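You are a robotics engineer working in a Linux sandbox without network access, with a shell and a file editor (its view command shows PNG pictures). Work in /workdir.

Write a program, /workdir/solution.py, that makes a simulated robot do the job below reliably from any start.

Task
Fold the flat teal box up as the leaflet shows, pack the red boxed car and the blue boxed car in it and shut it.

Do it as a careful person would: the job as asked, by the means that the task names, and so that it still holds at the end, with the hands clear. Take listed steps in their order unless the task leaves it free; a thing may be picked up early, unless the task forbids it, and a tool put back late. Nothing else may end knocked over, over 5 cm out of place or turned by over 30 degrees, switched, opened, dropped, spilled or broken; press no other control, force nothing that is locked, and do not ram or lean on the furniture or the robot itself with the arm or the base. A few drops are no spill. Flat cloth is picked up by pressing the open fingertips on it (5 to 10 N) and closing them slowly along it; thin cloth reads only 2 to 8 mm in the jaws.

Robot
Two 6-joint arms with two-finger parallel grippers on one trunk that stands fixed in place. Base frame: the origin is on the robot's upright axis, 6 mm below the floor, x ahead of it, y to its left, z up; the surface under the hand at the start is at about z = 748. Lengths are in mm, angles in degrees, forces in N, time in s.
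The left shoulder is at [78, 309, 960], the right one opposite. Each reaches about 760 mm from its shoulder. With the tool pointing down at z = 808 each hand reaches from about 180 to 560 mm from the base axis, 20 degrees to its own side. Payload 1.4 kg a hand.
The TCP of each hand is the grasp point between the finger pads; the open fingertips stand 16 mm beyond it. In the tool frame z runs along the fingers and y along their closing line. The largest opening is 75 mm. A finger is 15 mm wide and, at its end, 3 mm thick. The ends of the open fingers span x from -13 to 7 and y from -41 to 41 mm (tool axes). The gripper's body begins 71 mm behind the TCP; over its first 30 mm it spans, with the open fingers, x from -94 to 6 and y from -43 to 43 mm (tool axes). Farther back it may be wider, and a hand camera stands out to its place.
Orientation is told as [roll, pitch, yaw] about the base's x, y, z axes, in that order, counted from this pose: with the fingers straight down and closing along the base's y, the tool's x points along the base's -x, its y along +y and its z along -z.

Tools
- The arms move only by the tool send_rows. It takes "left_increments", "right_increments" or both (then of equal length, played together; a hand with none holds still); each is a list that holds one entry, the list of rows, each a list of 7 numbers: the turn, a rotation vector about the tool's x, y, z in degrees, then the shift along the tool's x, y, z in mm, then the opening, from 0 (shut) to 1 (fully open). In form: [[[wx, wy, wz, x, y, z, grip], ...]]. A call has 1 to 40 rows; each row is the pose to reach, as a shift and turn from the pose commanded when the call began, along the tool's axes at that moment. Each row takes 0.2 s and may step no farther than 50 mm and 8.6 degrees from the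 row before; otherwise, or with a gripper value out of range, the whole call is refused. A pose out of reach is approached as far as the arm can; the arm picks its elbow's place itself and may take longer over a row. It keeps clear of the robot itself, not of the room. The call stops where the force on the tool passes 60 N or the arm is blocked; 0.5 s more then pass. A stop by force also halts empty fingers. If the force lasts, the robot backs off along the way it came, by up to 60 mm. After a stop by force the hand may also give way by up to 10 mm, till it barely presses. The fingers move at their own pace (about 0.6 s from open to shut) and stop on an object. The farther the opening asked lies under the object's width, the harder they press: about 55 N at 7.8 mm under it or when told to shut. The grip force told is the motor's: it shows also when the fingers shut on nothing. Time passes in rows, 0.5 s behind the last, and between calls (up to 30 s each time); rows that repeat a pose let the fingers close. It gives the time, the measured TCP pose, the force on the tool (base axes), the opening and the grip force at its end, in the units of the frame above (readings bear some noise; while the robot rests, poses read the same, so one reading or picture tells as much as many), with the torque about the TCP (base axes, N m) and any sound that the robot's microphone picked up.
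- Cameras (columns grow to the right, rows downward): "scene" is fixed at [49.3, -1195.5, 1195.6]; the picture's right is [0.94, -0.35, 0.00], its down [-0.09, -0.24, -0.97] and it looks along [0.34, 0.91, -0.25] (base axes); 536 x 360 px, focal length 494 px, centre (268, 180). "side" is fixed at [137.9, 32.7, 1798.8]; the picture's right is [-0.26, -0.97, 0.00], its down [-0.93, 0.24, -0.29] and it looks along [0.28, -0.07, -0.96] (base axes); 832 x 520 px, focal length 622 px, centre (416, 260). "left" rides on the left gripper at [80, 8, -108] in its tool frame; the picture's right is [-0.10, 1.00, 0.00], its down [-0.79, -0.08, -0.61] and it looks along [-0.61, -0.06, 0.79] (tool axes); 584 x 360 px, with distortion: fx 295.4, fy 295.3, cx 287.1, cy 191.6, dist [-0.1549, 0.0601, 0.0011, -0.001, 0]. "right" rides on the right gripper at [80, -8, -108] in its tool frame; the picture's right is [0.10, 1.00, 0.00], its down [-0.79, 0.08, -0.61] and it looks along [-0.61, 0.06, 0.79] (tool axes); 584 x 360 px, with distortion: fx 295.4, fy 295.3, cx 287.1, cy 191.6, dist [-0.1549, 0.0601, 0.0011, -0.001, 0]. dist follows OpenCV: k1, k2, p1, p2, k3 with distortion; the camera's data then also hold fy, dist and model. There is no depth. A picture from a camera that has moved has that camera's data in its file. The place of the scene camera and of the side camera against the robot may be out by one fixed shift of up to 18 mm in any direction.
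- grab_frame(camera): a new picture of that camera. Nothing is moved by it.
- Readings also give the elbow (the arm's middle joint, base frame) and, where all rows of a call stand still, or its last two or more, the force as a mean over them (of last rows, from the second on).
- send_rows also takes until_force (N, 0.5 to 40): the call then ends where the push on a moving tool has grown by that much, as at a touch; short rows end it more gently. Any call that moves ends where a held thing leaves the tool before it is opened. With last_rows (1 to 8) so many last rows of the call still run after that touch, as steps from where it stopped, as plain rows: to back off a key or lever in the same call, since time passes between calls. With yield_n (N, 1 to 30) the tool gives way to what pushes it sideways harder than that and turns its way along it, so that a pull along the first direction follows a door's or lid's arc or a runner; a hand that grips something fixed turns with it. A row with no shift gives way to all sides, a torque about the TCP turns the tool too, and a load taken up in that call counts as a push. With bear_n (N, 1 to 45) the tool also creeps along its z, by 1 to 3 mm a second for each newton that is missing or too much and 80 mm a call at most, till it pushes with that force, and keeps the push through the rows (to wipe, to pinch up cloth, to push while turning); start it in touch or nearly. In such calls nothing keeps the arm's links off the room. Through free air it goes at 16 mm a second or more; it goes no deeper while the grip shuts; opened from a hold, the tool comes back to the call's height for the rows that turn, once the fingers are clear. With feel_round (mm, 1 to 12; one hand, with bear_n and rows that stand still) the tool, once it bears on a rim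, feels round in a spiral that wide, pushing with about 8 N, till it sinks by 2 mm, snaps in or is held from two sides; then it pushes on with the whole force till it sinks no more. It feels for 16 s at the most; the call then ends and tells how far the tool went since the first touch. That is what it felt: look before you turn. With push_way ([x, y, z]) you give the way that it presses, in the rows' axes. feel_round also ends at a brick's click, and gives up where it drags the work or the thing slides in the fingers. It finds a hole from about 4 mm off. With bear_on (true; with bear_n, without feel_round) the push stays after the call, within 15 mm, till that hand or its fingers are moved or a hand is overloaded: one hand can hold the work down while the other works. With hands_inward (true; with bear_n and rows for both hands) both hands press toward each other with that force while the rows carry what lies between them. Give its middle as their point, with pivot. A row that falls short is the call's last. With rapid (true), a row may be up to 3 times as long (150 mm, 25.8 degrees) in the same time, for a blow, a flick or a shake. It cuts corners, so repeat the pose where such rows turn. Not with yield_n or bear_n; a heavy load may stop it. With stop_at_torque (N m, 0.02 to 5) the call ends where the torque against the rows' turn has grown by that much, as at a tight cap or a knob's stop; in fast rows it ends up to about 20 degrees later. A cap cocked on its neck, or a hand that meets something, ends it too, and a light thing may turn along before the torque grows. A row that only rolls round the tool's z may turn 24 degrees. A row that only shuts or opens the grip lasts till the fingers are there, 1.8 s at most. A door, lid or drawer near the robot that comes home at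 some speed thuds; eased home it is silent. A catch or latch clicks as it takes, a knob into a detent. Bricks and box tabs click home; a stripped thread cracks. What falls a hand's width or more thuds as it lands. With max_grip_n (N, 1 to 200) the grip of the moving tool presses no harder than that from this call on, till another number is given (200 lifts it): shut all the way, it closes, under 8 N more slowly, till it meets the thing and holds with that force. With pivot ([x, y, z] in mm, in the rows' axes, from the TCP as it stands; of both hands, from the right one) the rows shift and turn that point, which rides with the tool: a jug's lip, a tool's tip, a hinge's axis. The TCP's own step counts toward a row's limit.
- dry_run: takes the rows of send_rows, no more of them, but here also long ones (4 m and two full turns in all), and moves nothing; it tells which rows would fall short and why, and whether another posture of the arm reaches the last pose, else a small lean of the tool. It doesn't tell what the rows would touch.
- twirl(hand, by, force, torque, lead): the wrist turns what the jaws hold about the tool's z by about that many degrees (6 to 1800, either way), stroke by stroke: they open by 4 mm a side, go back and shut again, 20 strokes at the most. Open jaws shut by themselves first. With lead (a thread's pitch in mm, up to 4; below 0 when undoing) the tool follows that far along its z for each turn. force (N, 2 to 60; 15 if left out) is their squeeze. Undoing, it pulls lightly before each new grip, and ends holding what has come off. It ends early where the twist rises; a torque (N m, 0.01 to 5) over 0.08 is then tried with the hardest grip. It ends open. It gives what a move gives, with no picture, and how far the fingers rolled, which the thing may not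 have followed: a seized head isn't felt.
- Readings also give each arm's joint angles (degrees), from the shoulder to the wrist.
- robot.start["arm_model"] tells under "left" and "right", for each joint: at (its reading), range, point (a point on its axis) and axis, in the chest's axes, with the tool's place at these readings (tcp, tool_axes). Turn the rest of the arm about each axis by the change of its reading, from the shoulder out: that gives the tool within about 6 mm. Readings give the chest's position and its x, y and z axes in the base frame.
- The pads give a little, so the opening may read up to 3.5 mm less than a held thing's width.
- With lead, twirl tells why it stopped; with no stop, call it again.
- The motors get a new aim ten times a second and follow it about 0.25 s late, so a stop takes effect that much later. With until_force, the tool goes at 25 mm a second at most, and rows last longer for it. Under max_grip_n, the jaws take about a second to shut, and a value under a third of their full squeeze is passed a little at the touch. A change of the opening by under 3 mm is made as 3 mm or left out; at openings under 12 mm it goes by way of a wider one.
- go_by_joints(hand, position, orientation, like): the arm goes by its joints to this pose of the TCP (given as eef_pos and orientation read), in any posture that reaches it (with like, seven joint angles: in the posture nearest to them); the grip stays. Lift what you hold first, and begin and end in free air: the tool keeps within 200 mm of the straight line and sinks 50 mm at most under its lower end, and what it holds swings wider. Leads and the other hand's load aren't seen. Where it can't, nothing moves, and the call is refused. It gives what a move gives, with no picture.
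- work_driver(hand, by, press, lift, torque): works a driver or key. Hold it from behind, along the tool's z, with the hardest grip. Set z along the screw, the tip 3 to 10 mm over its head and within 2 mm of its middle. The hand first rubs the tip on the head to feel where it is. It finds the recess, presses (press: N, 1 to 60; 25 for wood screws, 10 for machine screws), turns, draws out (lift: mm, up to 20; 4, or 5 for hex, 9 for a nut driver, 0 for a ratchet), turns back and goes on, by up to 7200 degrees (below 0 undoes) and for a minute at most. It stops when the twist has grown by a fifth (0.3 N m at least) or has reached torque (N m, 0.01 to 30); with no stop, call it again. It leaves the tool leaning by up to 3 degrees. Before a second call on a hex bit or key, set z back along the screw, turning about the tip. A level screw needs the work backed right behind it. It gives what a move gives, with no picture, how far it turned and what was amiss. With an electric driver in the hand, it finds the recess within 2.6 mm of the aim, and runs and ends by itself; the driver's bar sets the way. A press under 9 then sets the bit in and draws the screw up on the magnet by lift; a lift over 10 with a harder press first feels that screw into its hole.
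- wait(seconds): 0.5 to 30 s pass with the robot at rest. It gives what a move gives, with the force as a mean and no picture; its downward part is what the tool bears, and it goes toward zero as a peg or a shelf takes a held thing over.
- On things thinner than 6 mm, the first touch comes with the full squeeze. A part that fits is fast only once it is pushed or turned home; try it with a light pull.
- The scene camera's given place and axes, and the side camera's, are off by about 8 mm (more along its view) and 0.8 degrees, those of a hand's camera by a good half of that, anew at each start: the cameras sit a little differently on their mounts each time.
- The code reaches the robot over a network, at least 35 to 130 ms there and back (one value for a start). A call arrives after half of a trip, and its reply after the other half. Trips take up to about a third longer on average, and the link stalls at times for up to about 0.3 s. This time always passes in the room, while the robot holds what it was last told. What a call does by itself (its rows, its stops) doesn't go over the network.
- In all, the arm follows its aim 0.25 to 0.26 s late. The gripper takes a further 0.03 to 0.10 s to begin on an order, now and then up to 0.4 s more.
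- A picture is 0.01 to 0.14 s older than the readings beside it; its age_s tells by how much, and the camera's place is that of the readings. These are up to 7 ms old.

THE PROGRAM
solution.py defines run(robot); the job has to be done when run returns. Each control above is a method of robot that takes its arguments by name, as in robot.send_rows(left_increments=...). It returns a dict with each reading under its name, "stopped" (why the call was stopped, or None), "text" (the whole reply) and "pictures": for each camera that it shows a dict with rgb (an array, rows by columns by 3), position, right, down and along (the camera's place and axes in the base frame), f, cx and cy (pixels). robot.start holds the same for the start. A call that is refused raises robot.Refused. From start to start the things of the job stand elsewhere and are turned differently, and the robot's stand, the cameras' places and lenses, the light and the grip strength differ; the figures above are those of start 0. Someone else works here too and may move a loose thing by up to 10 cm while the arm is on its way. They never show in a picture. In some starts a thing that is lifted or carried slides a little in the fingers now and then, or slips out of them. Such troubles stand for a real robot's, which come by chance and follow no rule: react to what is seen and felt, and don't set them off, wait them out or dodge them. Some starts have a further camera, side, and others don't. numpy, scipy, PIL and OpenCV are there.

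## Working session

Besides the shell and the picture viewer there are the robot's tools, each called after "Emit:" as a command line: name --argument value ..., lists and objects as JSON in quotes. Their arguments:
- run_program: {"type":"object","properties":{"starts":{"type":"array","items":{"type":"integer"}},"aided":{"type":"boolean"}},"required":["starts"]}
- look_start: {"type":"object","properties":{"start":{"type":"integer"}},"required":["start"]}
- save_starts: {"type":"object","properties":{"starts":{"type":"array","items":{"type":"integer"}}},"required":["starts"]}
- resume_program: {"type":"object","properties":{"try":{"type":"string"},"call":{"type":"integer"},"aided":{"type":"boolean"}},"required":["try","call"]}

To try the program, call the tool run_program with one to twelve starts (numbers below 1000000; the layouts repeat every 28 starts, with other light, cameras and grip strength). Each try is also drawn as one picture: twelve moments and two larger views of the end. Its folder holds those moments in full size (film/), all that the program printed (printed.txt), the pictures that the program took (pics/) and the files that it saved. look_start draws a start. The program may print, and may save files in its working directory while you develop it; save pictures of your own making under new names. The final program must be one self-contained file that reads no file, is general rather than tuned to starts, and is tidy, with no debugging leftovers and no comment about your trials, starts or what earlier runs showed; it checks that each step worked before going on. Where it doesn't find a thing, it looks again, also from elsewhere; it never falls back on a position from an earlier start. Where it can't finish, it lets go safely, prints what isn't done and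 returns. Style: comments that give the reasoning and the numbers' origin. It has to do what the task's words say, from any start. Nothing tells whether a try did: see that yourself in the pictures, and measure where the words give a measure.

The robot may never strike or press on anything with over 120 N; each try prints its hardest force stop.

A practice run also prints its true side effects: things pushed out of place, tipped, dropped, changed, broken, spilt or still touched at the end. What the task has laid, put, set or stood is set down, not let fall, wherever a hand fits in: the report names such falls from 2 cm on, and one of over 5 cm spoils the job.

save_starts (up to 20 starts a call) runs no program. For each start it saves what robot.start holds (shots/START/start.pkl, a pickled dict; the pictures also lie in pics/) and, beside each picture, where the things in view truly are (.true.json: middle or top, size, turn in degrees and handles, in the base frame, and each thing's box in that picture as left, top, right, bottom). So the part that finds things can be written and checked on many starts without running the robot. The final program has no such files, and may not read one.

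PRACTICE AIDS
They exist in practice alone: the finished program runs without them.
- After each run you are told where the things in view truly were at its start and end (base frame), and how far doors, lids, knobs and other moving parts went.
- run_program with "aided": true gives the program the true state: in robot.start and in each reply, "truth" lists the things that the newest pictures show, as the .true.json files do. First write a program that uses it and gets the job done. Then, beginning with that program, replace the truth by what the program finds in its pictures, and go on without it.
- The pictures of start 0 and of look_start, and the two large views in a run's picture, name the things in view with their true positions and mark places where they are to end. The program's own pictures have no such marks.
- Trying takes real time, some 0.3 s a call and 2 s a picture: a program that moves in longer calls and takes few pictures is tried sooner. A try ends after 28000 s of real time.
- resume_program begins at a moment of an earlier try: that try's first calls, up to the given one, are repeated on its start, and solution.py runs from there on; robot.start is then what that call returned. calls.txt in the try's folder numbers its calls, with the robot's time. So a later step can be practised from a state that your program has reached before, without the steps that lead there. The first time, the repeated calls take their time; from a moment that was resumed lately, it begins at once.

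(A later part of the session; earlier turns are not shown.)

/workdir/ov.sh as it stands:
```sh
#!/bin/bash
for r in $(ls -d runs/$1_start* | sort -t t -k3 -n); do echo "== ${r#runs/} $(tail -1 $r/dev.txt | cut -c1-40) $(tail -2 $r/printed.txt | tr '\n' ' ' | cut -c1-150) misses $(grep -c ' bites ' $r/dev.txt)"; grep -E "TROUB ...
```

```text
truly, at the start (base frame, mm): flat teal box middle [418.0, 56.0, 733.0], turned -90.0 degrees; boxed car middle [300.0, 221.0, 746.0], turned 164.0 degrees; flat teal box inside top [420.0, 56.0, 735.0], turned -90.0 degrees; boxed car middle [359.0, -219.0, 747.0], turned 114.0 degrees; flat teal box left front ear middle [326.0, 155.0, 733.0], turned to -0.0 degrees (shut 90.0, open 0.0); flat teal box right front ear middle [325.0, -41.0, 733.0], turned to -0.0 degrees (shut 90.0, open 0.0); flat teal box wall top middle [302.0, 57.0, 733.0], turned to -0.0 degrees (shut 90.0, open 0.0); flat teal box front wall middle [327.0, 57.0, 733.0], turned to -0.0 degrees (shut 90.0, open 0.0); flat teal box inner wall middle [278.0, 57.0, 733.0], turned to 0.0 degrees (shut 90.0, open 0.0); flat teal box left side middle [419.0, 154.0, 733.0], turned to 0.0 degrees (shut 90.0, open 0.0); flat teal box right side middle [418.0, -42.0, 733.0], turned to 0.0 degrees (shut 90.0, open 0.0); crank pulley middle [302.0, -292.0, 740.0], turned -97.0 degrees; flat teal box right back ear middle [508.0, -42.0, 733.0], turned to 0.0 degrees (shut 90.0, open 0.0); flat teal box left back ear middle [509.0, 154.0, 733.0], turned to 0.0 degrees (shut 90.0, open 0.0); flat teal box back wall middle [509.0, 56.0, 733.0], turned to -0.0 degrees (shut 90.0, open 0.0); intake manifold middle [411.0, -305.0, 745.0], turned -97.0 degrees
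truly, at the end (base frame, mm): flat teal box middle [333.0, 34.0, 733.0], turned -156.0 degrees; boxed car middle [362.0, 40.0, 749.0], turned 115.0 degrees; flat teal box inside top [334.0, 32.0, 735.0], turned -156.0 degrees; boxed car middle [309.0, 17.0, 749.0], turned -66.0 degrees; crank pulley middle [302.0, -292.0, 740.0], turned -97.0 degrees; carburetor middle [288.0, -371.0, 745.0], turned -97.0 degrees; intake manifold middle [411.0, -305.0, 745.0], turned -97.0 degrees; flat teal box wall top middle [306.0, 94.0, 777.0], turned to 87.8 degrees (shut 90.0, open 0.0); flat teal box left front ear middle [351.0, 115.0, 755.0], turned to 89.5 degrees (shut 90.0, open 0.0); finned valve cover middle [397.0, -384.0, 741.0], turned -97.0 degrees; flat teal box front wall middle [304.0, 97.0, 755.0], turned to 89.3 degrees (shut 90.0, open 0.0); flat teal box inner wall middle [307.0, 91.0, 756.0], turned to 91.3 degrees (shut 90.0, open 0.0); flat teal box lid flap middle [309.0, 87.0, 758.0], turned to 86.0 degrees (shut 90.0, open 0.0); flat teal box right front ear middle [260.0, 74.0, 755.0], turned to 89.5 degrees (shut 90.0, open 0.0); battery cover middle [342.0, 468.0, 745.0], turned -97.0 degrees; flat teal box left side middle [403.0, 66.0, 755.0], turned to 89.2 degrees (shut 90.0, open 0.0)
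truly, parts that move: flat teal box left front ear turns from 90 (shut) to 0 (open) degrees: -0 at the start, -47.6 to 141.7 on the way, 89.5 at the end; flat teal box right front ear turns from 90 (shut) to 0 (open) degrees: -0 at the start, -0.2 to 148.2 on the way, 89.5 at the end; flat teal box wall top turns from 90 (shut) to 0 (open) degrees: -0 at the start, -0 to 89.2 on the way, 87.8 at the end; flat teal box front wall turns from 90 (shut) to 0 (open) degrees: -0 at the start, -0 to 90.7 on the way, 89.3 at the end; flat teal box inner wall turns from 90 (shut) to 0 (open) degrees: 0 at the start, 0 to 120.6 on the way, 91.3 at the end; flat teal box left side turns from 90 (shut) to 0 (open) degrees: 0 at the start, 0 to 152.2 on the way, 89.2 at the end; flat teal box right side turns from 90 (shut) to 0 (open) degrees: 0 at the start, 0 to 134.2 on the way, 89.2 at the end; flat teal box right back ear turns from 90 (shut) to 0 (open) degrees: 0 at the start, -0.6 to 172 on the way, 89.3 at the end

start 336: the program ran to its end; ended at 864 s after 476 calls; force stops 0; side effects: none; picture: runs/113_start336/film.png
truly, at the start (base frame, mm): flat teal box middle [366.0, -64.0, 747.0], turned -62.0 degrees; boxed car middle [387.0, 179.0, 760.0], turned -87.0 degrees; flat teal box inside top [367.0, -63.0, 749.0], turned -62.0 degrees; boxed car middle [489.0, -230.0, 760.0], turned -131.0 degrees; carburetor middle [319.0, -549.0, 758.0], turned -86.0 degrees; crank pulley middle [318.0, -469.0, 755.0], turned -86.0 degrees; finned valve cover middle [429.0, -541.0, 755.0], turned -86.0 degrees; intake manifold middle [428.0, -461.0, 758.0], turned -86.0 degrees; flat teal box left side middle [320.0, 22.0, 747.0], turned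 to 0.0 degrees (shut 90.0, open 0.0); flat teal box left back ear middle [399.0, 65.0, 747.0], turned to 0.0 degrees (shut 90.0, open 0.0); square mast middle [350.0, 336.0, 830.0], turned -86.0 degrees; flat teal box left front ear middle [238.0, -21.0, 747.0], turned to -0.0 degrees (shut 90.0, open 0.0); flat teal box left lid wing middle [482.0, 98.0, 747.0], turned to 0.0 degrees (shut 90.0, open 0.0); battery cover middle [213.0, 286.0, 759.0], turned -86.0 degrees; flat teal box back wall middle [446.0, -21.0, 747.0], turned to -0.0 degrees (shut 90.0, open 0.0); flat teal box front wall middle [286.0, -107.0, 747.0], turned to -0.0 degrees (shut 90.0, open 0.0)
truly, at the end (base frame, mm): flat teal box middle [337.0, 29.0, 747.0], turned -155.0 degrees; boxed car middle [366.0, 35.0, 763.0], turned -65.0 degrees; flat teal box inside top [337.0, 28.0, 749.0], turned -155.0 degrees; boxed car middle [313.0, 14.0, 763.0], turned -65.0 degrees; square mast middle [350.0, 336.0, 830.0], turned -86.0 degrees; battery cover middle [213.0, 286.0, 759.0], turned -86.0 degrees; flat teal box wall top middle [309.0, 89.0, 791.0], turned to 88.7 degrees (shut 90.0, open 0.0); flat teal box left front ear middle [353.0, 110.0, 769.0], turned to 89.5 degrees (shut 90.0, open 0.0); block battery middle [207.0, 366.0, 756.0], turned -86.0 degrees; flat teal box front wall middle [307.0, 92.0, 769.0], turned to 89.3 degrees (shut 90.0, open 0.0); flat teal box inner wall middle [310.0, 85.0, 769.0], turned to 90.4 degrees (shut 90.0, open 0.0); flat teal box lid flap middle [312.0, 81.0, 767.0], turned to 84.0 degrees (shut 90.0, open 0.0); flat teal box right front ear middle [264.0, 68.0, 769.0], turned to 89.5 degrees (shut 90.0, open 0.0); crank pulley middle [318.0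, -469.0, 755.0], turned -86.0 degrees; flat teal box right back ear middle [317.0, -53.0, 769.0], turned to 89.4 degrees (shut 90.0, open 0.0); flat teal box left side middle [406.0, 62.0, 769.0], turned to 89.7 degrees (shut 90.0, open 0.0)
truly, parts that move: flat teal box left side turns from 90 (shut) to 0 (open) degrees: 0 at the start, 0 to 151.1 on the way, 89.7 at the end; flat teal box left back ear turns from 90 (shut) to 0 (open) degrees: 0 at the start, -43.9 to 172 on the way, 89.4 at the end; flat teal box left front ear turns from 90 (shut) to 0 (open) degrees: -0 at the start, -43.9 to 147.6 on the way, 89.5 at the end; flat teal box left lid wing turns from 90 (shut) to 0 (open) degrees: 0 at the start, 0 to 172 on the way, 90.4 at the end; flat teal box back wall turns from 90 (shut) to 0 (open) degrees: -0 at the start, -1 to 90.6 on the way, 87.2 at the end; flat teal box front wall turns from 90 (shut) to 0 (open) degrees: -0 at the start, -0 to 90.7 on the way, 89.3 at the end; flat teal box right front ear turns from 90 (shut) to 0 (open) degrees: -0 at the start, -0.1 to 145.4 on the way, 89.5 at the end; flat teal box inner wall turns from 90 (shut) to 0 (open) degrees: 0 at the start, 0 to 120.6 on the way, 90.4 at the end

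start 337: the program ran to its end; ended at 860 s after 477 calls; force stops 0; side effects: none; picture: runs/113_start337/film.png
truly, at the start (base frame, mm): flat teal box middle [365.0, 24.0, 739.0], turned -106.0 degrees; boxed car middle [324.0, 232.0, 750.0], turned -9.0 degrees; flat teal box inside top [367.0, 23.0, 740.0], turned -106.0 degrees; boxed car middle [481.0, -252.0, 751.0], turned -96.0 degrees; flat teal box right side middle [338.0, -71.0, 739.0], turned to 0.0 degrees (shut 90.0, open 0.0); flat teal box left front ear middle [303.0, 143.0, 739.0], turned to -0.0 degrees (shut 90.0, open 0.0); flat teal box front wall middle [278.0, 49.0, 739.0], turned to -0.0 degrees (shut 90.0, open 0.0); flat teal box left side middle [392.0, 118.0, 739.0], turned to 0.0 degrees (shut 90.0, open 0.0); flat teal box wall top middle [254.0, 55.0, 739.0], turned to -0.0 degrees (shut 90.0, open 0.0); flat teal box right front ear middle [249.0, -45.0, 739.0], turned to -0.0 degrees (shut 90.0, open 0.0); flat teal box inner wall middle [230.0, 62.0, 739.0], turned to 0.0 degrees (shut 90.0, open 0.0); flat teal box right back ear middle [425.0, -95.0, 739.0], turned to 0.0 degrees (shut 90.0, open 0.0); flat teal box back wall middle [452.0, -1.0, 739.0], turned to -0.0 degrees (shut 90.0, open 0.0); flat teal box left back ear middle [479.0, 93.0, 739.0], turned to 0.0 degrees (shut 90.0, open 0.0); flat teal box right lid wing middle [513.0, -110.0, 739.0], turned to 0.0 degrees (shut 90.0, open 0.0); flat teal box lid middle [535.0, -25.0, 739.0], turned to -0.0 degrees (shut 90.0, open 0.0)
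truly, at the end (base frame, mm): flat teal box middle [338.0, 28.0, 739.0], turned -155.0 degrees; boxed car middle [368.0, 37.0, 753.0], turned -65.0 degrees; flat teal box inside top [339.0, 27.0, 740.0], turned -155.0 degrees; boxed car middle [314.0, 13.0, 753.0], turned -64.0 degrees; crank pulley middle [320.0, -347.0, 746.0], turned -91.0 degrees; flat teal box wall top middle [310.0, 88.0, 782.0], turned to 88.8 degrees (shut 90.0, open 0.0); flat teal box left front ear middle [354.0, 109.0, 760.0], turned to 89.5 degrees (shut 90.0, open 0.0); intake manifold middle [430.0, -349.0, 749.0], turned -91.0 degrees; flat teal box front wall middle [308.0, 91.0, 760.0], turned to 89.3 degrees (shut 90.0, open 0.0); carburetor middle [314.0, -427.0, 750.0], turned -91.0 degrees; flat teal box inner wall middle [311.0, 85.0, 761.0], turned to 90.2 degrees (shut 90.0, open 0.0); square mast middle [424.0, 452.0, 823.0], turned -91.0 degrees; flat teal box lid flap middle [313.0, 81.0, 760.0], turned to 84.6 degrees (shut 90.0, open 0.0); flat teal box right front ear middle [265.0, 67.0, 760.0], turned to 89.5 degrees (shut 90.0, open 0.0); finned valve cover middle [424.0, -428.0, 747.0], turned -91.0 degrees; flat teal box right back ear middle [319.0, -54.0, 760.0], turned to 89.4 degrees (shut 90.0, open 0.0)
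truly, parts that move: flat teal box right side turns from 90 (shut) to 0 (open) degrees: 0 at the start, 0 to 134.8 on the way, 89.7 at the end; flat teal box left front ear turns from 90 (shut) to 0 (open) degrees: -0 at the start, -59.4 to 140.3 on the way, 89.5 at the end; flat teal box front wall turns from 90 (shut) to 0 (open) degrees: -0 at the start, -0 to 90.7 on the way, 89.3 at the end; flat teal box left side turns from 90 (shut) to 0 (open) degrees: 0 at the start, 0 to 155.8 on the way, 89.7 at the end; flat teal box wall top turns from 90 (shut) to 0 (open) degrees: -0 at the start, -0 to 90.1 on the way, 88.8 at the end; flat teal box right front ear turns from 90 (shut) to 0 (open) degrees: -0 at the start, -1.3 to 146.7 on the way, 89.5 at the end; flat teal box inner wall turns from 90 (shut) to 0 (open) degrees: 0 at the start, 0 to 117.9 on the way, 90.2 at the end; flat teal box right back ear turns from 90 (shut) to 0 (open) degrees: 0 at the start, -1.8 to 172 on the way, 89.4 at the end

start 338: the program ran to its end; ended at 965 s after 571 calls; force stops 0; side effects: none; picture: runs/113_start338/film.png
truly, at the start (base frame, mm): flat teal box middle [280.0, 84.0, 733.0], turned -74.0 degrees; boxed car middle [374.0, 375.0, 747.0], turned -167.0 degrees; flat teal box inside top [282.0, 84.0, 735.0], turned -74.0 degrees; boxed car middle [282.0, -123.0, 747.0], turned -169.0 degrees; flat teal box right side middle [307.0, -11.0, 733.0], turned to 0.0 degrees (shut 90.0, open 0.0); flat teal box right front ear middle [218.0, -36.0, 733.0], turned to -0.0 degrees (shut 90.0, open 0.0); flat teal box front wall middle [193.0, 59.0, 733.0], turned to -0.0 degrees (shut 90.0, open 0.0); flat teal box right back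 ear middle [394.0, 14.0, 733.0], turned to 0.0 degrees (shut 90.0, open 0.0); flat teal box wall top middle [169.0, 52.0, 733.0], turned to -0.0 degrees (shut 90.0, open 0.0); flat teal box inner wall middle [145.0, 45.0, 733.0], turned to 0.0 degrees (shut 90.0, open 0.0); flat teal box back wall middle [368.0, 109.0, 733.0], turned to -0.0 degrees (shut 90.0, open 0.0); flat teal box left back ear middle [340.0, 203.0, 733.0], turned to 0.0 degrees (shut 90.0, open 0.0); flat teal box left side middle [253.0, 178.0, 733.0], turned to 0.0 degrees (shut 90.0, open 0.0); flat teal box left lid wing middle [428.0, 218.0, 733.0], turned to 0.0 degrees (shut 90.0, open 0.0); flat teal box right lid wing middle [476.0, 48.0, 733.0], turned to 0.0 degrees (shut 90.0, open 0.0); flat teal box left front ear middle [164.0, 153.0, 733.0], turned to -0.0 degrees (shut 90.0, open 0.0)
truly, at the end (base frame, mm): flat teal box middle [337.0, 33.0, 733.0], turned -155.0 degrees; boxed car middle [364.0, 45.0, 750.0], turned 115.0 degrees; flat teal box inside top [338.0, 31.0, 735.0], turned -155.0 degrees; boxed car middle [312.0, 17.0, 750.0], turned -65.0 degrees; crank pulley middle [286.0, -285.0, 740.0], turned -86.0 degrees; intake manifold middle [395.0, -277.0, 744.0], turned -86.0 degrees; finned valve cover middle [396.0, -357.0, 741.0], turned -86.0 degrees; flat teal box wall top middle [309.0, 92.0, 776.0], turned to 89.3 degrees (shut 90.0, open 0.0); flat teal box left front ear middle [354.0, 113.0, 755.0], turned to 89.5 degrees (shut 90.0, open 0.0); flat teal box front wall middle [308.0, 95.0, 755.0], turned to 89.3 degrees (shut 90.0, open 0.0); flat teal box inner wall middle [311.0, 89.0, 755.0], turned to 89.7 degrees (shut 90.0, open 0.0); flat teal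 box lid flap middle [312.0, 85.0, 754.0], turned to 84.3 degrees (shut 90.0, open 0.0); flat teal box right front ear middle [264.0, 71.0, 755.0], turned to 89.5 degrees (shut 90.0, open 0.0); flat teal box left side middle [406.0, 65.0, 755.0], turned to 89.7 degrees (shut 90.0, open 0.0); flat teal box right back ear middle [318.0, -49.0, 755.0], turned to 89.3 degrees (shut 90.0, open 0.0); square mast middle [313.0, 519.0, 813.0], turned -86.0 degrees
truly, parts that move: flat teal box right side turns from 90 (shut) to 0 (open) degrees: 0 at the start, 0 to 131 on the way, 89.7 at the end; flat teal box right front ear turns from 90 (shut) to 0 (open) degrees: -0 at the start, -0 to 148.6 on the way, 89.5 at the end; flat teal box front wall turns from 90 (shut) to 0 (open) degrees: -0 at the start, -0 to 90.7 on the way, 89.3 at the end; flat teal box right back ear turns from 90 (shut) to 0 (open) degrees: 0 at the start, -0.1 to 172 on the way, 89.3 at the end; flat teal box wall top turns from 90 (shut) to 0 (open) degrees: -0 at the start, -0 to 90.5 on the way, 89.3 at the end; flat teal box inner wall turns from 90 (shut) to 0 (open) degrees: 0 at the start, 0 to 119.3 on the way, 89.7 at the end; flat teal box back wall turns from 90 (shut) to 0 (open) degrees: -0 at the start, -1.4 to 90.6 on the way, 87.2 at the end; flat teal box left back ear turns from 90 (shut) to 0 (open) degrees: 0 at the start, -52.4 to 172 on the way, 89.9 at the end

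start 339: the program ran to its end; ended at 870 s after 502 calls; force stops 0; side effects: none; picture: runs/113_start339/film.png
truly, at the start (base frame, mm): flat teal box middle [362.0, 53.0, 741.0], turned -73.0 degrees; boxed car middle [386.0, 266.0, 755.0], turned -136.0 degrees; flat teal box inside top [364.0, 53.0, 743.0], turned -73.0 degrees; boxed car middle [335.0, -150.0, 755.0], turned 76.0 degrees; flat teal box right front ear middle [302.0, -68.0, 741.0], turned to -0.0 degrees (shut 90.0, open 0.0); square mast middle [428.0, 426.0, 820.0], turned -92.0 degrees; flat teal box wall top middle [252.0, 19.0, 741.0], turned to -0.0 degrees (shut 90.0, open 0.0); flat teal box inner wall middle [228.0, 12.0, 741.0], turned to 0.0 degrees (shut 90.0, open 0.0); flat teal box front wall middle [275.0, 26.0, 741.0], turned to -0.0 degrees (shut 90.0, open 0.0); flat teal box left back ear middle [420.0, 172.0, 741.0], turned to 0.0 degrees (shut 90.0, open 0.0); flat teal box right side middle [391.0, -41.0, 741.0], turned to 0.0 degrees (shut 90.0, open 0.0); battery cover middle [287.0, 392.0, 752.0], turned -92.0 degrees; flat teal box left side middle [334.0, 146.0, 741.0], turned to 0.0 degrees (shut 90.0, open 0.0); flat teal box left lid wing middle [508.0, 189.0, 741.0], turned to 0.0 degrees (shut 90.0, open 0.0); flat teal box left front ear middle [245.0, 119.0, 741.0], turned to -0.0 degrees (shut 90.0, open 0.0); flat teal box back wall middle [449.0, 79.0, 741.0], turned to -0.0 degrees (shut 90.0, open 0.0)
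truly, at the end (base frame, mm): flat teal box middle [339.0, 32.0, 741.0], turned -156.0 degrees; boxed car middle [367.0, 40.0, 758.0], turned 114.0 degrees; flat teal box inside top [339.0, 30.0, 743.0], turned -156.0 degrees; battery cover middle [287.0, 392.0, 752.0], turned -92.0 degrees; square mast middle [428.0, 426.0, 820.0], turned -92.0 degrees; flat teal box wall top middle [312.0, 92.0, 784.0], turned to 91.0 degrees (shut 90.0, open 0.0); flat teal box left front ear middle [357.0, 112.0, 763.0], turned to 89.5 degrees (shut 90.0, open 0.0); intake manifold middle [414.0, -374.0, 751.0], turned -92.0 degrees; flat teal box front wall middle [311.0, 95.0, 763.0], turned to 89.3 degrees (shut 90.0, open 0.0); flat teal box inner wall middle [313.0, 89.0, 763.0], turned to 88.1 degrees (shut 90.0, open 0.0); flat teal box lid flap middle [315.0, 85.0, 761.0], turned to 83.9 degrees (shut 90.0, open 0.0); carburetor middle [296.0, -449.0, 752.0], turned -92.0 degrees; flat teal box right front ear middle [267.0, 72.0, 763.0], turned to 89.5 degrees (shut 90.0, open 0.0); flat teal box right back ear middle [317.0, -49.0, 763.0], turned to 89.4 degrees (shut 90.0, open 0.0); finned valve cover middle [406.0, -454.0, 749.0], turned -92.0 degrees; block battery middle [290.0, 472.0, 750.0], turned -92.0 degrees
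truly, parts that move: flat teal box right front ear turns from 90 (shut) to 0 (open) degrees: -0 at the start, -3.6 to 146.3 on the way, 89.5 at the end; flat teal box wall top turns from 90 (shut) to 0 (open) degrees: -0 at the start, -0 to 92.4 on the way, 91 at the end; flat teal box inner wall turns from 90 (shut) to 0 (open) degrees: 0 at the start, 0 to 118.8 on the way, 88.1 at the end; flat teal box front wall turns from 90 (shut) to 0 (open) degrees: -0 at the start, -0 to 90.7 on the way, 89.3 at the end; flat teal box left back ear turns from 90 (shut) to 0 (open) degrees: 0 at the start, -45.8 to 172 on the way, 89.4 at the end; flat teal box right side turns from 90 (shut) to 0 (open) degrees: 0 at the start, 0 to 136.2 on the way, 89.7 at the end; flat teal box left side turns from 90 (shut) to 0 (open) degrees: 0 at the start, 0 to 151.6 on the way, 89.7 at the end; flat teal box left lid wing turns from 90 (shut) to 0 (open) degrees: 0 at the start, 0 to 172 on the way, 92.7 at the end

start 340: the program ran to its end; ended at 863 s after 490 calls; force stops 0; side effects: none; picture: runs/113_start340/film.png
truly, at the start (base frame, mm): flat teal box middle [339.0, 36.0, 736.0], turned -61.0 degrees; boxed car middle [287.0, 292.0, 749.0], turned -170.0 degrees; flat teal box inside top [340.0, 37.0, 738.0], turned -61.0 degrees; boxed car middle [424.0, -173.0, 749.0], turned -78.0 degrees; flat teal box right front ear middle [304.0, -95.0, 736.0], turned to -0.0 degrees (shut 90.0, open 0.0); flat teal box right side middle [386.0, -50.0, 736.0], turned to 0.0 degrees (shut 90.0, open 0.0); flat teal box front wall middle [259.0, -8.0, 736.0], turned to -0.0 degrees (shut 90.0, open 0.0); flat teal box wall top middle [237.0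, -19.0, 736.0], turned to -0.0 degrees (shut 90.0, open 0.0); flat teal box inner wall middle [216.0, -31.0, 736.0], turned to 0.0 degrees (shut 90.0, open 0.0); flat teal box left side middle [292.0, 122.0, 736.0], turned to 0.0 degrees (shut 90.0, open 0.0); flat teal box right back ear middle [465.0, -7.0, 736.0], turned to 0.0 degrees (shut 90.0, open 0.0); flat teal box left back ear middle [371.0, 165.0, 736.0], turned to 0.0 degrees (shut 90.0, open 0.0); flat teal box left front ear middle [210.0, 78.0, 736.0], turned to -0.0 degrees (shut 90.0, open 0.0); flat teal box back wall middle [419.0, 79.0, 736.0], turned to -0.0 degrees (shut 90.0, open 0.0); flat teal box left lid wing middle [454.0, 199.0, 736.0], turned to 0.0 degrees (shut 90.0, open 0.0); crank pulley middle [289.0, -339.0, 743.0], turned -89.0 degrees
truly, at the end (base frame, mm): flat teal box middle [332.0, 33.0, 736.0], turned -155.0 degrees; boxed car middle [362.0, 40.0, 752.0], turned 116.0 degrees; flat teal box inside top [333.0, 31.0, 738.0], turned -155.0 degrees; boxed car middle [311.0, 15.0, 752.0], turned -65.0 degrees; crank pulley middle [289.0, -339.0, 743.0], turned -89.0 degrees; intake manifold middle [399.0, -337.0, 746.0], turned -89.0 degrees; flat teal box wall top middle [304.0, 92.0, 780.0], turned to 82.7 degrees (shut 90.0, open 0.0); flat teal box left front ear middle [349.0, 114.0, 758.0], turned to 89.5 degrees (shut 90.0, open 0.0); square mast middle [363.0, 463.0, 820.0], turned -89.0 degrees; carburetor middle [285.0, -419.0, 748.0], turned -89.0 degrees; flat teal box front wall middle [302.0, 95.0, 758.0], turned to 89.3 degrees (shut 90.0, open 0.0); flat teal box lid flap middle [307.0, 85.0, 763.0], turned to 86.6 degrees (shut 90.0, open 0.0); flat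 teal box inner wall middle [305.0, 89.0, 759.0], turned to 96.3 degrees (shut 90.0, open 0.0); finned valve cover middle [395.0, -417.0, 744.0], turned -89.0 degrees; battery cover middle [224.0, 420.0, 748.0], turned -89.0 degrees; flat teal box right front ear middle [259.0, 71.0, 758.0], turned to 89.5 degrees (shut 90.0, open 0.0)
truly, parts that move: flat teal box right front ear turns from 90 (shut) to 0 (open) degrees: -0 at the start, -3.5 to 147.5 on the way, 89.5 at the end; flat teal box right side turns from 90 (shut) to 0 (open) degrees: 0 at the start, 0 to 136.4 on the way, 89 at the end; flat teal box front wall turns from 90 (shut) to 0 (open) degrees: -0 at the start, -0 to 90.9 on the way, 89.3 at the end; flat teal box wall top turns from 90 (shut) to 0 (open) degrees: -0 at the start, -0 to 83.2 on the way, 82.7 at the end; flat teal box inner wall turns from 90 (shut) to 0 (open) degrees: 0 at the start, 0 to 125.9 on the way, 96.3 at the end; flat teal box left side turns from 90 (shut) to 0 (open) degrees: 0 at the start, 0 to 148.8 on the way, 89 at the end; flat teal box right back ear turns from 90 (shut) to 0 (open) degrees: 0 at the start, -3.5 to 172 on the way, 89.4 at the end; flat teal box left back ear turns from 90 (shut) to 0 (open) degrees: 0 at the start, -35.5 to 172 on the way, 89.3 at the end
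```

```bash
cd /workdir && ./ov.sh 113 170 8
```

```text
== 113_start326 515 936s DONE  misses 1
302 the box has left its place fold_wings:1939 <genexpr>:1939 crease:1467 hover:1103 <379 72 739 -66 3> 
== 113_start336 476 864s DONE  misses 0
== 113_start337 477 860s DONE  misses 0
== 113_start338 571 965s DONE  misses 0
51 stopped in row 2 (right hand): the held thing left the tool lay_out:1888 put_aside:1360 pick_car:1324  
382 stopped in row 9 (right hand): the held thing left the tool fold_wings:1939 <genexpr>:1939 crease:1472 straddle:1530 <327 62 734 -66 0> LW31
== 113_start339 502 870s DONE  misses 0
21 the blue car is not where it was lay_out:1888 put_aside:1360 pick_car:1312 <362 53 741 17 0> 
== 113_start340 490 864s DONE  misses 0
== 113_start341 453 864s DONE  misses 0
== 113_start344 556 983s DONE  misses 1
165 the left wall is out of reach fold_sides:1908 raise_side_wall:1485  
324 590s NOTE ['stopped in row 13 (right hand): the arm was blocked one']
324 stopped in row 13 (right hand): the arm was blocked fold_wings:1939 <genexpr>:1939 crease:1472 straddle:1528 <382 62 740 -77 0> RW17
== 113_start345 533 959s DONE  misses 0
129 stopped in row 7 (right hand): the held thing left the tool lay_out:1895 raise_side_wall:1490 crease:1472 straddle:1530 <418 22 739 14 0> RS32
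== 113_start347 615 1279s let go   FAILED 9  misses 0
416 the blue car is not in the box pack_blue:1959 pack:1397  
460 the blue car is not in sight pack_blue:1959 pack:1376 seek_car:1125  
504 the blue car is not in sight pack_blue:1959 pack:1376 seek_car:1125  
561 the blue car is not in sight pack_blue:1959 pack:1376 seek_car:1125  WT86
605 the blue car is not in sight pack_blue:1959 pack:1376 seek_car:1125  
== 113_start351 469 878s DONE  misses 0
== 113_start359 459 835s DONE  misses 0
```

```bash
cd /workdir && ls runs | tail -15 && cat d.sh && ls runs/113_347 | head -30 && grep -n "SAVED" runs/113_347/dev.txt
```

```text
112_start330
112_start331
112_start332
113_start326
113_start336
113_start337
113_start338
113_start339
113_start340
113_start341
113_start344
113_start345
113_start347
113_start351
113_start359
#!/bin/bash
# d.sh RUN_START FROM TO : log lines by call number
awk -v a=$2 -v b=$3 '$1>=a && $1<=b' runs/${1/_/_start}/dev.txt | sed -E 's/WT90\S+ //; s/IW90\S+//; s/\[ +/[/g; s/ +\]/]/g; s/ +/ /g; s/ [0-9]+s / /' | cut -c1-${4:-150}ls: cannot access 'runs/113_347': No such file or directory
grep: runs/113_347/dev.txt: No such file or directory
```

```bash
cd /workdir && grep -n "SAVED" runs/113_start347/dev.txt; ./d.sh 113_347 385 425 260; ls runs/113_start347 runs/113_start347/film; ls runs/113_start347/pics | tail -60 | head -30
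```

```text
6:19 25s SAVED 1
47:129 234s SAVED 2
69:166 316s SAVED 3
75:182 348s SAVED 4
113:242 458s SAVED 5
125:267 510s SAVED 6
164:332 659s SAVED 7
173:351 704s SAVED 8
184:379 742s SAVED 9
393 nip 40.48 40.0 0.2
395 nip 39.48 39.2 0.0
397 nip 38.48 38.3 0.7
407 nip 37.62 38.1 4.4
407 gripped blue [270. 0. -0.] [280.1 -165.6 8.6] 38.1 g4 <332 51 746 -68 0> BW26 LID-1 RW90
409 over 68 [131.4 -138.2 68.2] 38.1 g4 
411 set blue [1.2 1.3 19.1] [32.7 -32.7 26.4] 38.1 g4 RBE82
412 set blue [2.2 2.1 18.8] [32.2 -31.4 16.1] 38.1 g5 
416 look r 0.85/167 [-2.8 -1. 1. 0.5] BW?32/26~2.6 RBE90/82~1.0
416 car blue [299.3 20.7 749.3] 102 score 0.43 err [-9.1 2.1 -10.6]
416 TROUBLE the blue car is not in the box pack_blue:1959 pack:1397 
runs/113_start347:
calls.txt
dev.txt
film
film.png
log.pkl
looks.pkl
pics
printed.txt
solution.py
start.pkl
state_1.pkl
state_2.pkl
state_3.pkl
state_4.pkl
state_5.pkl
state_6.pkl
state_7.pkl
state_8.pkl
state_9.pkl

runs/113_start347/film:
00_0s.png
01_65s.png
02_109s.png
03_166s.png
04_234s.png
05_327s.png
06_406s.png
07_561s.png
08_773s.png
09_961s.png
10_1127s.png
11_1279s.png
580_left.json
580_left.png
584_right.json
584_right.png
586_right.json
586_right.png
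589_right.json
589_right.png
591_right.json
591_right.png
593_right.json
593_right.png
595_right.json
595_right.png
597_right.json
597_right.png
600_left.json
600_left.png
603_left.json
603_left.png
605_left.json
605_left.png
607_left.json
607_left.png
609_left.json
609_left.png
611_left.json
611_left.png
613_left.json
613_left.png
```

```bash
cd /workdir && cat src/h_move.py
```

```text
# ------------------------------------------------ moving the box and the cars

# Places of the box (x, y, yaw) where both arms reach the creases of a stage.
FOR_SIDES, FOR_FRONT = (336, 0, 0), (398, 22, -49)
FOR_BACK, FOR_WING, FOR_LID = (325, 60, -66), (380, 60, -77), (332, 32, -66)
CAR_GRIP = 3.4                              # N: a weak carton gives way at little more
OVER_WALL = 64                              # a car's underside while it crosses a wall of 45 mm
SIDE_WALLS = 'right wall', 'left wall'
FRONT_HOLD = vec(-65.5, 25, 20), tool(270, 15, 90)


def wall_hold(angle, name='right wall', along=35, lean=10, camera=180):
    """Fingertips low on a side wall that stands at `angle`."""
    point = Shape({name: angle}).spot(name, 14, along, CARD / 2)[0]
    return point, turn(PANELS[name].axis * (angle - 90)) @ tool(camera, lean)


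def tipped(hold, edge, angle):
    """The hold when the tray is tipped about its floor's edge at u = `edge`."""
    R = turn(V * np.copysign(angle, edge))
    return U * edge + R @ (hold[0] - U * edge), R @ hold[1]


def on_car(place, height, opening, camera, pitch=0, cant=0):
    """Pose with the fingertips at `height` on both sides of a car.  The pads
    widen away from the camera, so their middle lies 6 mm from the tips."""
    R = tool(camera, np.hypot(pitch, cant), camera + atan(cant, pitch))
    return Pose(place + Z * height + heading(camera) * 6 - TIP * R[:, 2], R, opening, np.zeros(6))


class Mover(Bench):
    def between(self, start, place, t):
        """The box's frame part of the way to a place.  It stays near the robot
        for as long as it can, since the leaflet stands close behind the lid."""
        x, y = place[:2] - start.origin[:2]
        return Frame(start.origin + vec(t * x - t * (1 - t) * abs(x), t * y, 0),
                     start.yaw + t * wrap(place[2] - start.yaw))

    @staticmethod
    def slide(arm, spot, way, R, gap):
        """Draw a thing along with the fingertips, which grip it just better than the table does."""
        press = -Z * 8
        arm.go(arm.at(spot + Z * 8, R, gap), step=15)
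        arm.go(arm.at(spot, R, gap), arm.at(spot, R, gap, force=press),
               arm.at(spot + way, R, gap, force=press + 3 * way / max(norm(way), 10)), step=7, rest=1)
        arm.go(arm.at(spot + way, R, gap), arm.at(spot + way + Z * 100, R, gap), rest=1)

    def drag(self, x, y):
        """Slide the flat blank toward a place."""
        shift = (x, y) - self.frame.origin[:2]
        way = np.r_[shift * 110 / max(110, norm(shift)), 0] @ self.frame.axes
        spot = (self.frame.from_base(self.on_table(385, 0).origin) - way / 2).clip(-60, 60) + Z * CARD
        arm = self.left if self.frame.to_base(spot + way / 2)[1] > 0 else self.right
        camera = 130 * arm.sign - self.frame.yaw
        R = tool(camera, 10, camera)
        self.hover(arm, spot + Z * 85, R)
        self.slide(arm, spot, way, R, OPEN)
        self.frame = Frame(self.frame.to_base(0.85 * way), self.frame.yaw)
        self.look(arm)
        DEV.note('dragged')  #dev
        self.park(arm)

    def pinch(self, arm, hold):
        """Take hold of a standing wall."""
        (point, R), thickness = hold, 8.8 if hold is FRONT_HOLD else 2.2        # as the jaws read them
        self.hover(arm, point - R[:, 2] * 70, R, 32)
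        arm.go(arm.at(point, R, 32), step=12)
        expect(arm.tip()[2] < point[2] + 9, 'the fingers did not get down over the wall')
        arm.jaws(0, grip=48, rest=3)
        DEV.note('pinched', arm)  #dev
        expect(abs(arm.width - thickness) < 1 + thickness / 4, 'the wall is not between the fingers')
        self.holder = arm

    def carry(self, arm, hold, place):
        """Slide the box by the wall that is held."""
        start, poses = arm.frame, []
        for t in np.linspace(0, 1, 6):
            arm.frame = self.between(start, place, t)
            poses.append(arm.at(*hold))
        self.place, self.frame = place, self.on_table(*place)
        arm.go(*poses, step=8, swing=3, rest=2)
        DEV.note('carried', arm)  #dev

    def unpinch(self, arm, hold):
        point, R = hold
        arm.go(arm.at(point, R))
        arm.jaws(24)
        self.holder = None
        arm.go(arm.at(point - R[:, 2] * 65, R, 24), step=20)

    def let_go(self):
        """Ease off, set down a car that is held, and draw back along the fingers."""
        for arm in sorted(self.arms, key=lambda arm: arm is self.holder):
            p, R = arm.pose()
            here, height = Pose(p, R, arm.aim.opening, np.zeros(6)), p[2] - self.frame.origin[2]
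            with suppress(Trouble):
                arm.travel(here)
                if arm is self.carrier and arm.holding:
                    arm.go(here._replace(p=p - Z * (height - TIP - 6)), step=7, rest=2)
            with suppress(Trouble):
                arm.jaws(min(OPEN, arm.width + 16) if arm.width > 1 else 0)
                arm.go(arm.aim._replace(p=arm.aim.p - R[:, 2] * np.clip(170 - height, 0, 80)), step=15)
        self.holder = self.carrier = None
        for arm in self.arms:
            with suppress(Trouble):
                self.park(arm)
                self.link.resync(arm)
        DEV.note('let go')  #dev

    def wall_holds(self, place):
        """Holds by which an arm gets the box to a place or part of the way, the best first."""
        walls = [name for name in SIDE_WALLS if self.angles[name] > 48]
        holds = [(arm, wall_hold(self.angles[name], name, along, lean, camera)) for lean, along, name, camera, arm in
                 product((0, 12, -12, 22, -22), (0, 35, -35), walls, (180, 0), self.arms)]
        if self.angles['front wall'] == 90:             # locked; later the lid stands between the side walls
            holds.insert(0, (self.left, FRONT_HOLD))
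        for t, (arm, hold) in product((1, 0.75, 0.5, 0.25), holds):
            (point, R), poses = hold, []
            for part in (0, t / 2, t):
                arm.frame = self.between(self.frame, place, part)
                poses += [arm.at(point, R), arm.at(point - R[:, 2] * 70, R)]
            if arm.can_reach(*poses, elbow=40):
                yield arm, hold, (*arm.frame.origin[:2], arm.frame.yaw)

    def hold_at(self, arm, hold, place):
        """Have the box at a place, held by a wall and pressed to the table."""
        if not self.holder:
            self.pinch(arm, hold)
        if not self.is_at(place):
            self.carry(arm, hold, place)
        self.place = place
        arm.go(arm.at(*hold, force=-Z * 6), rest=1)

    def bring(self, place, slack=1):
        """Move the box to a place by one of its side walls."""
        for _ in range(5):
            if self.is_at(place, slack):
                self.place = place
                return
            self.place = None
            self.park(*self.arms)
            arm, hold, goal = next(self.wall_holds(place), (None,) * 3)
            expect(arm, 'no hand can take hold of a wall')
            DEV.say('bring', arm.name, hold[0], np.round(goal))  #dev
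            self.pinch(arm, hold)
            self.carry(arm, hold, goal)
            self.unpinch(arm, hold)
            arm.jaws(OPEN, rest=2)
            self.look(arm)
            self.park(arm)
        raise Trouble('the box does not get to its place')

    def grasp(self, arm, place, yaw):
        """The most upright grasp of a car, if any is within reach: camera, pitch, cant."""
        home = atan(*(arm.points[0] - place)[1::-1]) % 360
        for lean in sorted(range(-32, 41, 8), key=abs):
            for camera in sorted((yaw % 360, (yaw + 180) % 360), key=lambda c: abs(c - home)):
                grasp = camera, lean * cos(home - camera), np.clip(lean * sin(home - camera), -14, 14)
                if arm.can_reach(on_car(place, 5, OPEN, *grasp), on_car(place, 70, OPEN, *grasp)):
                    return grasp

    def draw_out(self, arm, colour):
        """Slide a car out from under the robot's shelf by the far end of its top."""
        car = self.cars[colour]
        expect(car.place[0] < SHELF_EDGE[0] + 90, f'the {colour} car is out of reach')
        arm.frame, R = Frame(car.place, 0), tool(150 * arm.sign, 44)
        spot, way = heading(car.yaw) * cos(car.yaw) * 26 + vec(4, 0, CAR_HEIGHT), U * (275 - car.place[0])
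        arm.travel(arm.at(spot + way + Z * 80, R))
        self.slide(arm, spot, way, R, 0)
        self.cars[colour] = car._replace(place=car.place + 0.85 * way)

    def pick_car(self, arm, colour):
        """Grip a car and raise it just off the table."""
        for _ in range(6):
            car = self.cars[colour]
            grasp = self.grasp(arm, car.place, car.yaw)
            if not grasp:
                self.draw_out(arm, colour)
                continue
            arm.travel(on_car(car.place, 70, OPEN, *grasp), rest=2)
            arm.trim()
            views = [View(arm, self.link.picture(arm))]
            seen = self.cars[colour] = find_car(views, colour, car.place, 110)
            DEV.car(self, views, colour)  #dev
            expect(seen.score > CAR_SCORE, f'the {colour} car is not where it was')
            if norm(seen.place - car.place) < 15 and abs(wrap(seen.yaw - car.yaw, 180)) < 12:
                break
        else:
            raise Trouble(f'the hand does not get over the {colour} car')
        self.cars[colour] = seen._replace(score=0)       # its place is in doubt until it is set down
        grasp = (grasp[0] + wrap(seen.yaw - grasp[0], 180),) + grasp[1:]
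        arm.go(on_car(seen.place, 55, 66, *grasp), on_car(seen.place, 8, 66, *grasp), step=12, rest=1, grip=200)
        expect(norm(arm.pose()[0] - arm.aim.p) < 10, f'the fingers did not get down beside the {colour} car')
        arm.feel_shut(41 + 0.3 * abs(grasp[2]), CAR_GRIP)    # canted jaws meet it sooner
        DEV.note(f'gripped {colour} {np.round(grasp)}', arm)  #dev
        self.carrier = arm
        arm.go(on_car(seen.place, 19, arm.aim.opening, *grasp), step=6)
        return grasp[:2]

    def carry_car(self, arm, colour, stops, pitch=0):
        """Carry it by way of (place, height of its underside, camera) stops."""
        arm.go(*(on_car(place, 8 + height, arm.aim.opening, camera, pitch) for place, height, camera in stops),
               step=14, swing=6, rest=1)
        expect(arm.holding, f'the {colour} car has left the fingers')

    def set_car_down(self, arm, colour, place, camera, pitch=0):
        # Aiming low makes up for the arm's friction, so the car stands before it is let go.
        for low in (4, -6):
            arm.go(on_car(place, low, arm.aim.opening, camera, pitch), step=7, rest=2)
            DEV.note(f'set {colour} {arm.pose()[0] - arm.aim.p}', arm)  #dev
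            height = arm.pose()[0][2] - arm.aim.p[2] + low
            expect(height < 25, f'the {colour} car does not get down')
            if height < 14:
                break
        opening = arm.width + 12
        arm.go(on_car(place, 7, arm.aim.opening, camera, pitch), on_car(place, 7, opening, camera, pitch))
        self.carrier = None
        arm.go(on_car(place, 75, opening, camera, pitch), step=15)
        self.cars[colour] = self.cars[colour]._replace(place=place, yaw=camera, score=1)

    def put_aside(self, colour):
        """Move a car to its waiting place, unless the blank still lies there."""
        x, y, camera = WAITING[colour]
        inward = max(0, self.edge + 32 - x)             # all of it on the table, and still clear of the lid
        goal = self.on_table(x + inward, y - 0.6 * inward, camera)
        outline = self.frame.from_base(goal.to_base(np.c_[CAR_RIM[:, :2] * (105, 170), 0 * CAR_RIM[:, 0]]))
        if any(panel.covers(outline).any() for panel in PANELS.values()):
            return
        self.seek_car(colour)
        if norm(self.cars[colour].place - goal.origin) < 10 and abs(wrap(self.cars[colour].yaw - camera, 180)) < 20:
            return
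        arm = self.arm_for(colour)
        first, pitch = self.pick_car(arm, colour)
        start = self.cars[colour].place
        # The way bends toward the middle of the table, where nothing else stands.
        middle = (start + 2 * goal.origin) / 3 - V * arm.sign * min(30, 0.1 * norm(start - goal.origin))
        self.carry_car(arm, colour, [((start + middle) / 2, 11, (first + camera) / 2),
                                     (middle, 11, camera), (goal.origin, 11, camera)], pitch)
        self.set_car_down(arm, colour, goal.origin, camera, pitch)
        self.park(arm)

    def is_packed(self, colour):
        car = self.cars[colour]
        return car.score > CAR_SCORE and PANELS['floor'].covers(self.frame.from_base(car.place) * 1.25)

    def pack(self, colour):
        """Set a car in its half of the tray.  It goes low as far as it can."""
        arm = self.arm_for(colour)
        self.seek_car(colour)
        if self.is_packed(colour):
            return
        first, pitch = self.pick_car(arm, colour)
        goal = self.frame.to_base((2, 30 * arm.sign, CARD))
        if arm is self.left:
            beside, camera = self.frame.to_base((0, 125, 0)), (self.frame.yaw + 180) % 360
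            before = camera
        else:                               # between the lid and the robot's body
            beside, camera, before = self.frame.to_base((100, -130, 0)), self.frame.yaw % 360, 264
        self.carry_car(arm, colour, [((self.cars[colour].place + beside) / 2, 11, (first + before) / 2),
                                     (beside, 11, before), (beside, OVER_WALL, before)], pitch)
        over = OVER_WALL + max(0, arm.aim.p[2] - arm.pose()[0][2])       # the loaded arm sags
        DEV.note(f'over {over:.0f}', arm)  #dev
        self.carry_car(arm, colour, [(beside, over, before), ((beside + goal) / 2, over, before),
                                     (goal, over - 4, camera), (goal, 15, camera)], pitch)
        self.set_car_down(arm, colour, goal, camera, pitch)
        arm.jaws(OPEN, rest=2)
        views = [self.look(arm)]
        self.cars[colour] = find_car(views, colour, goal, 40)
        DEV.car(self, views, colour)  #dev
        expect(self.is_packed(colour), f'the {colour} car is not in the box')
```

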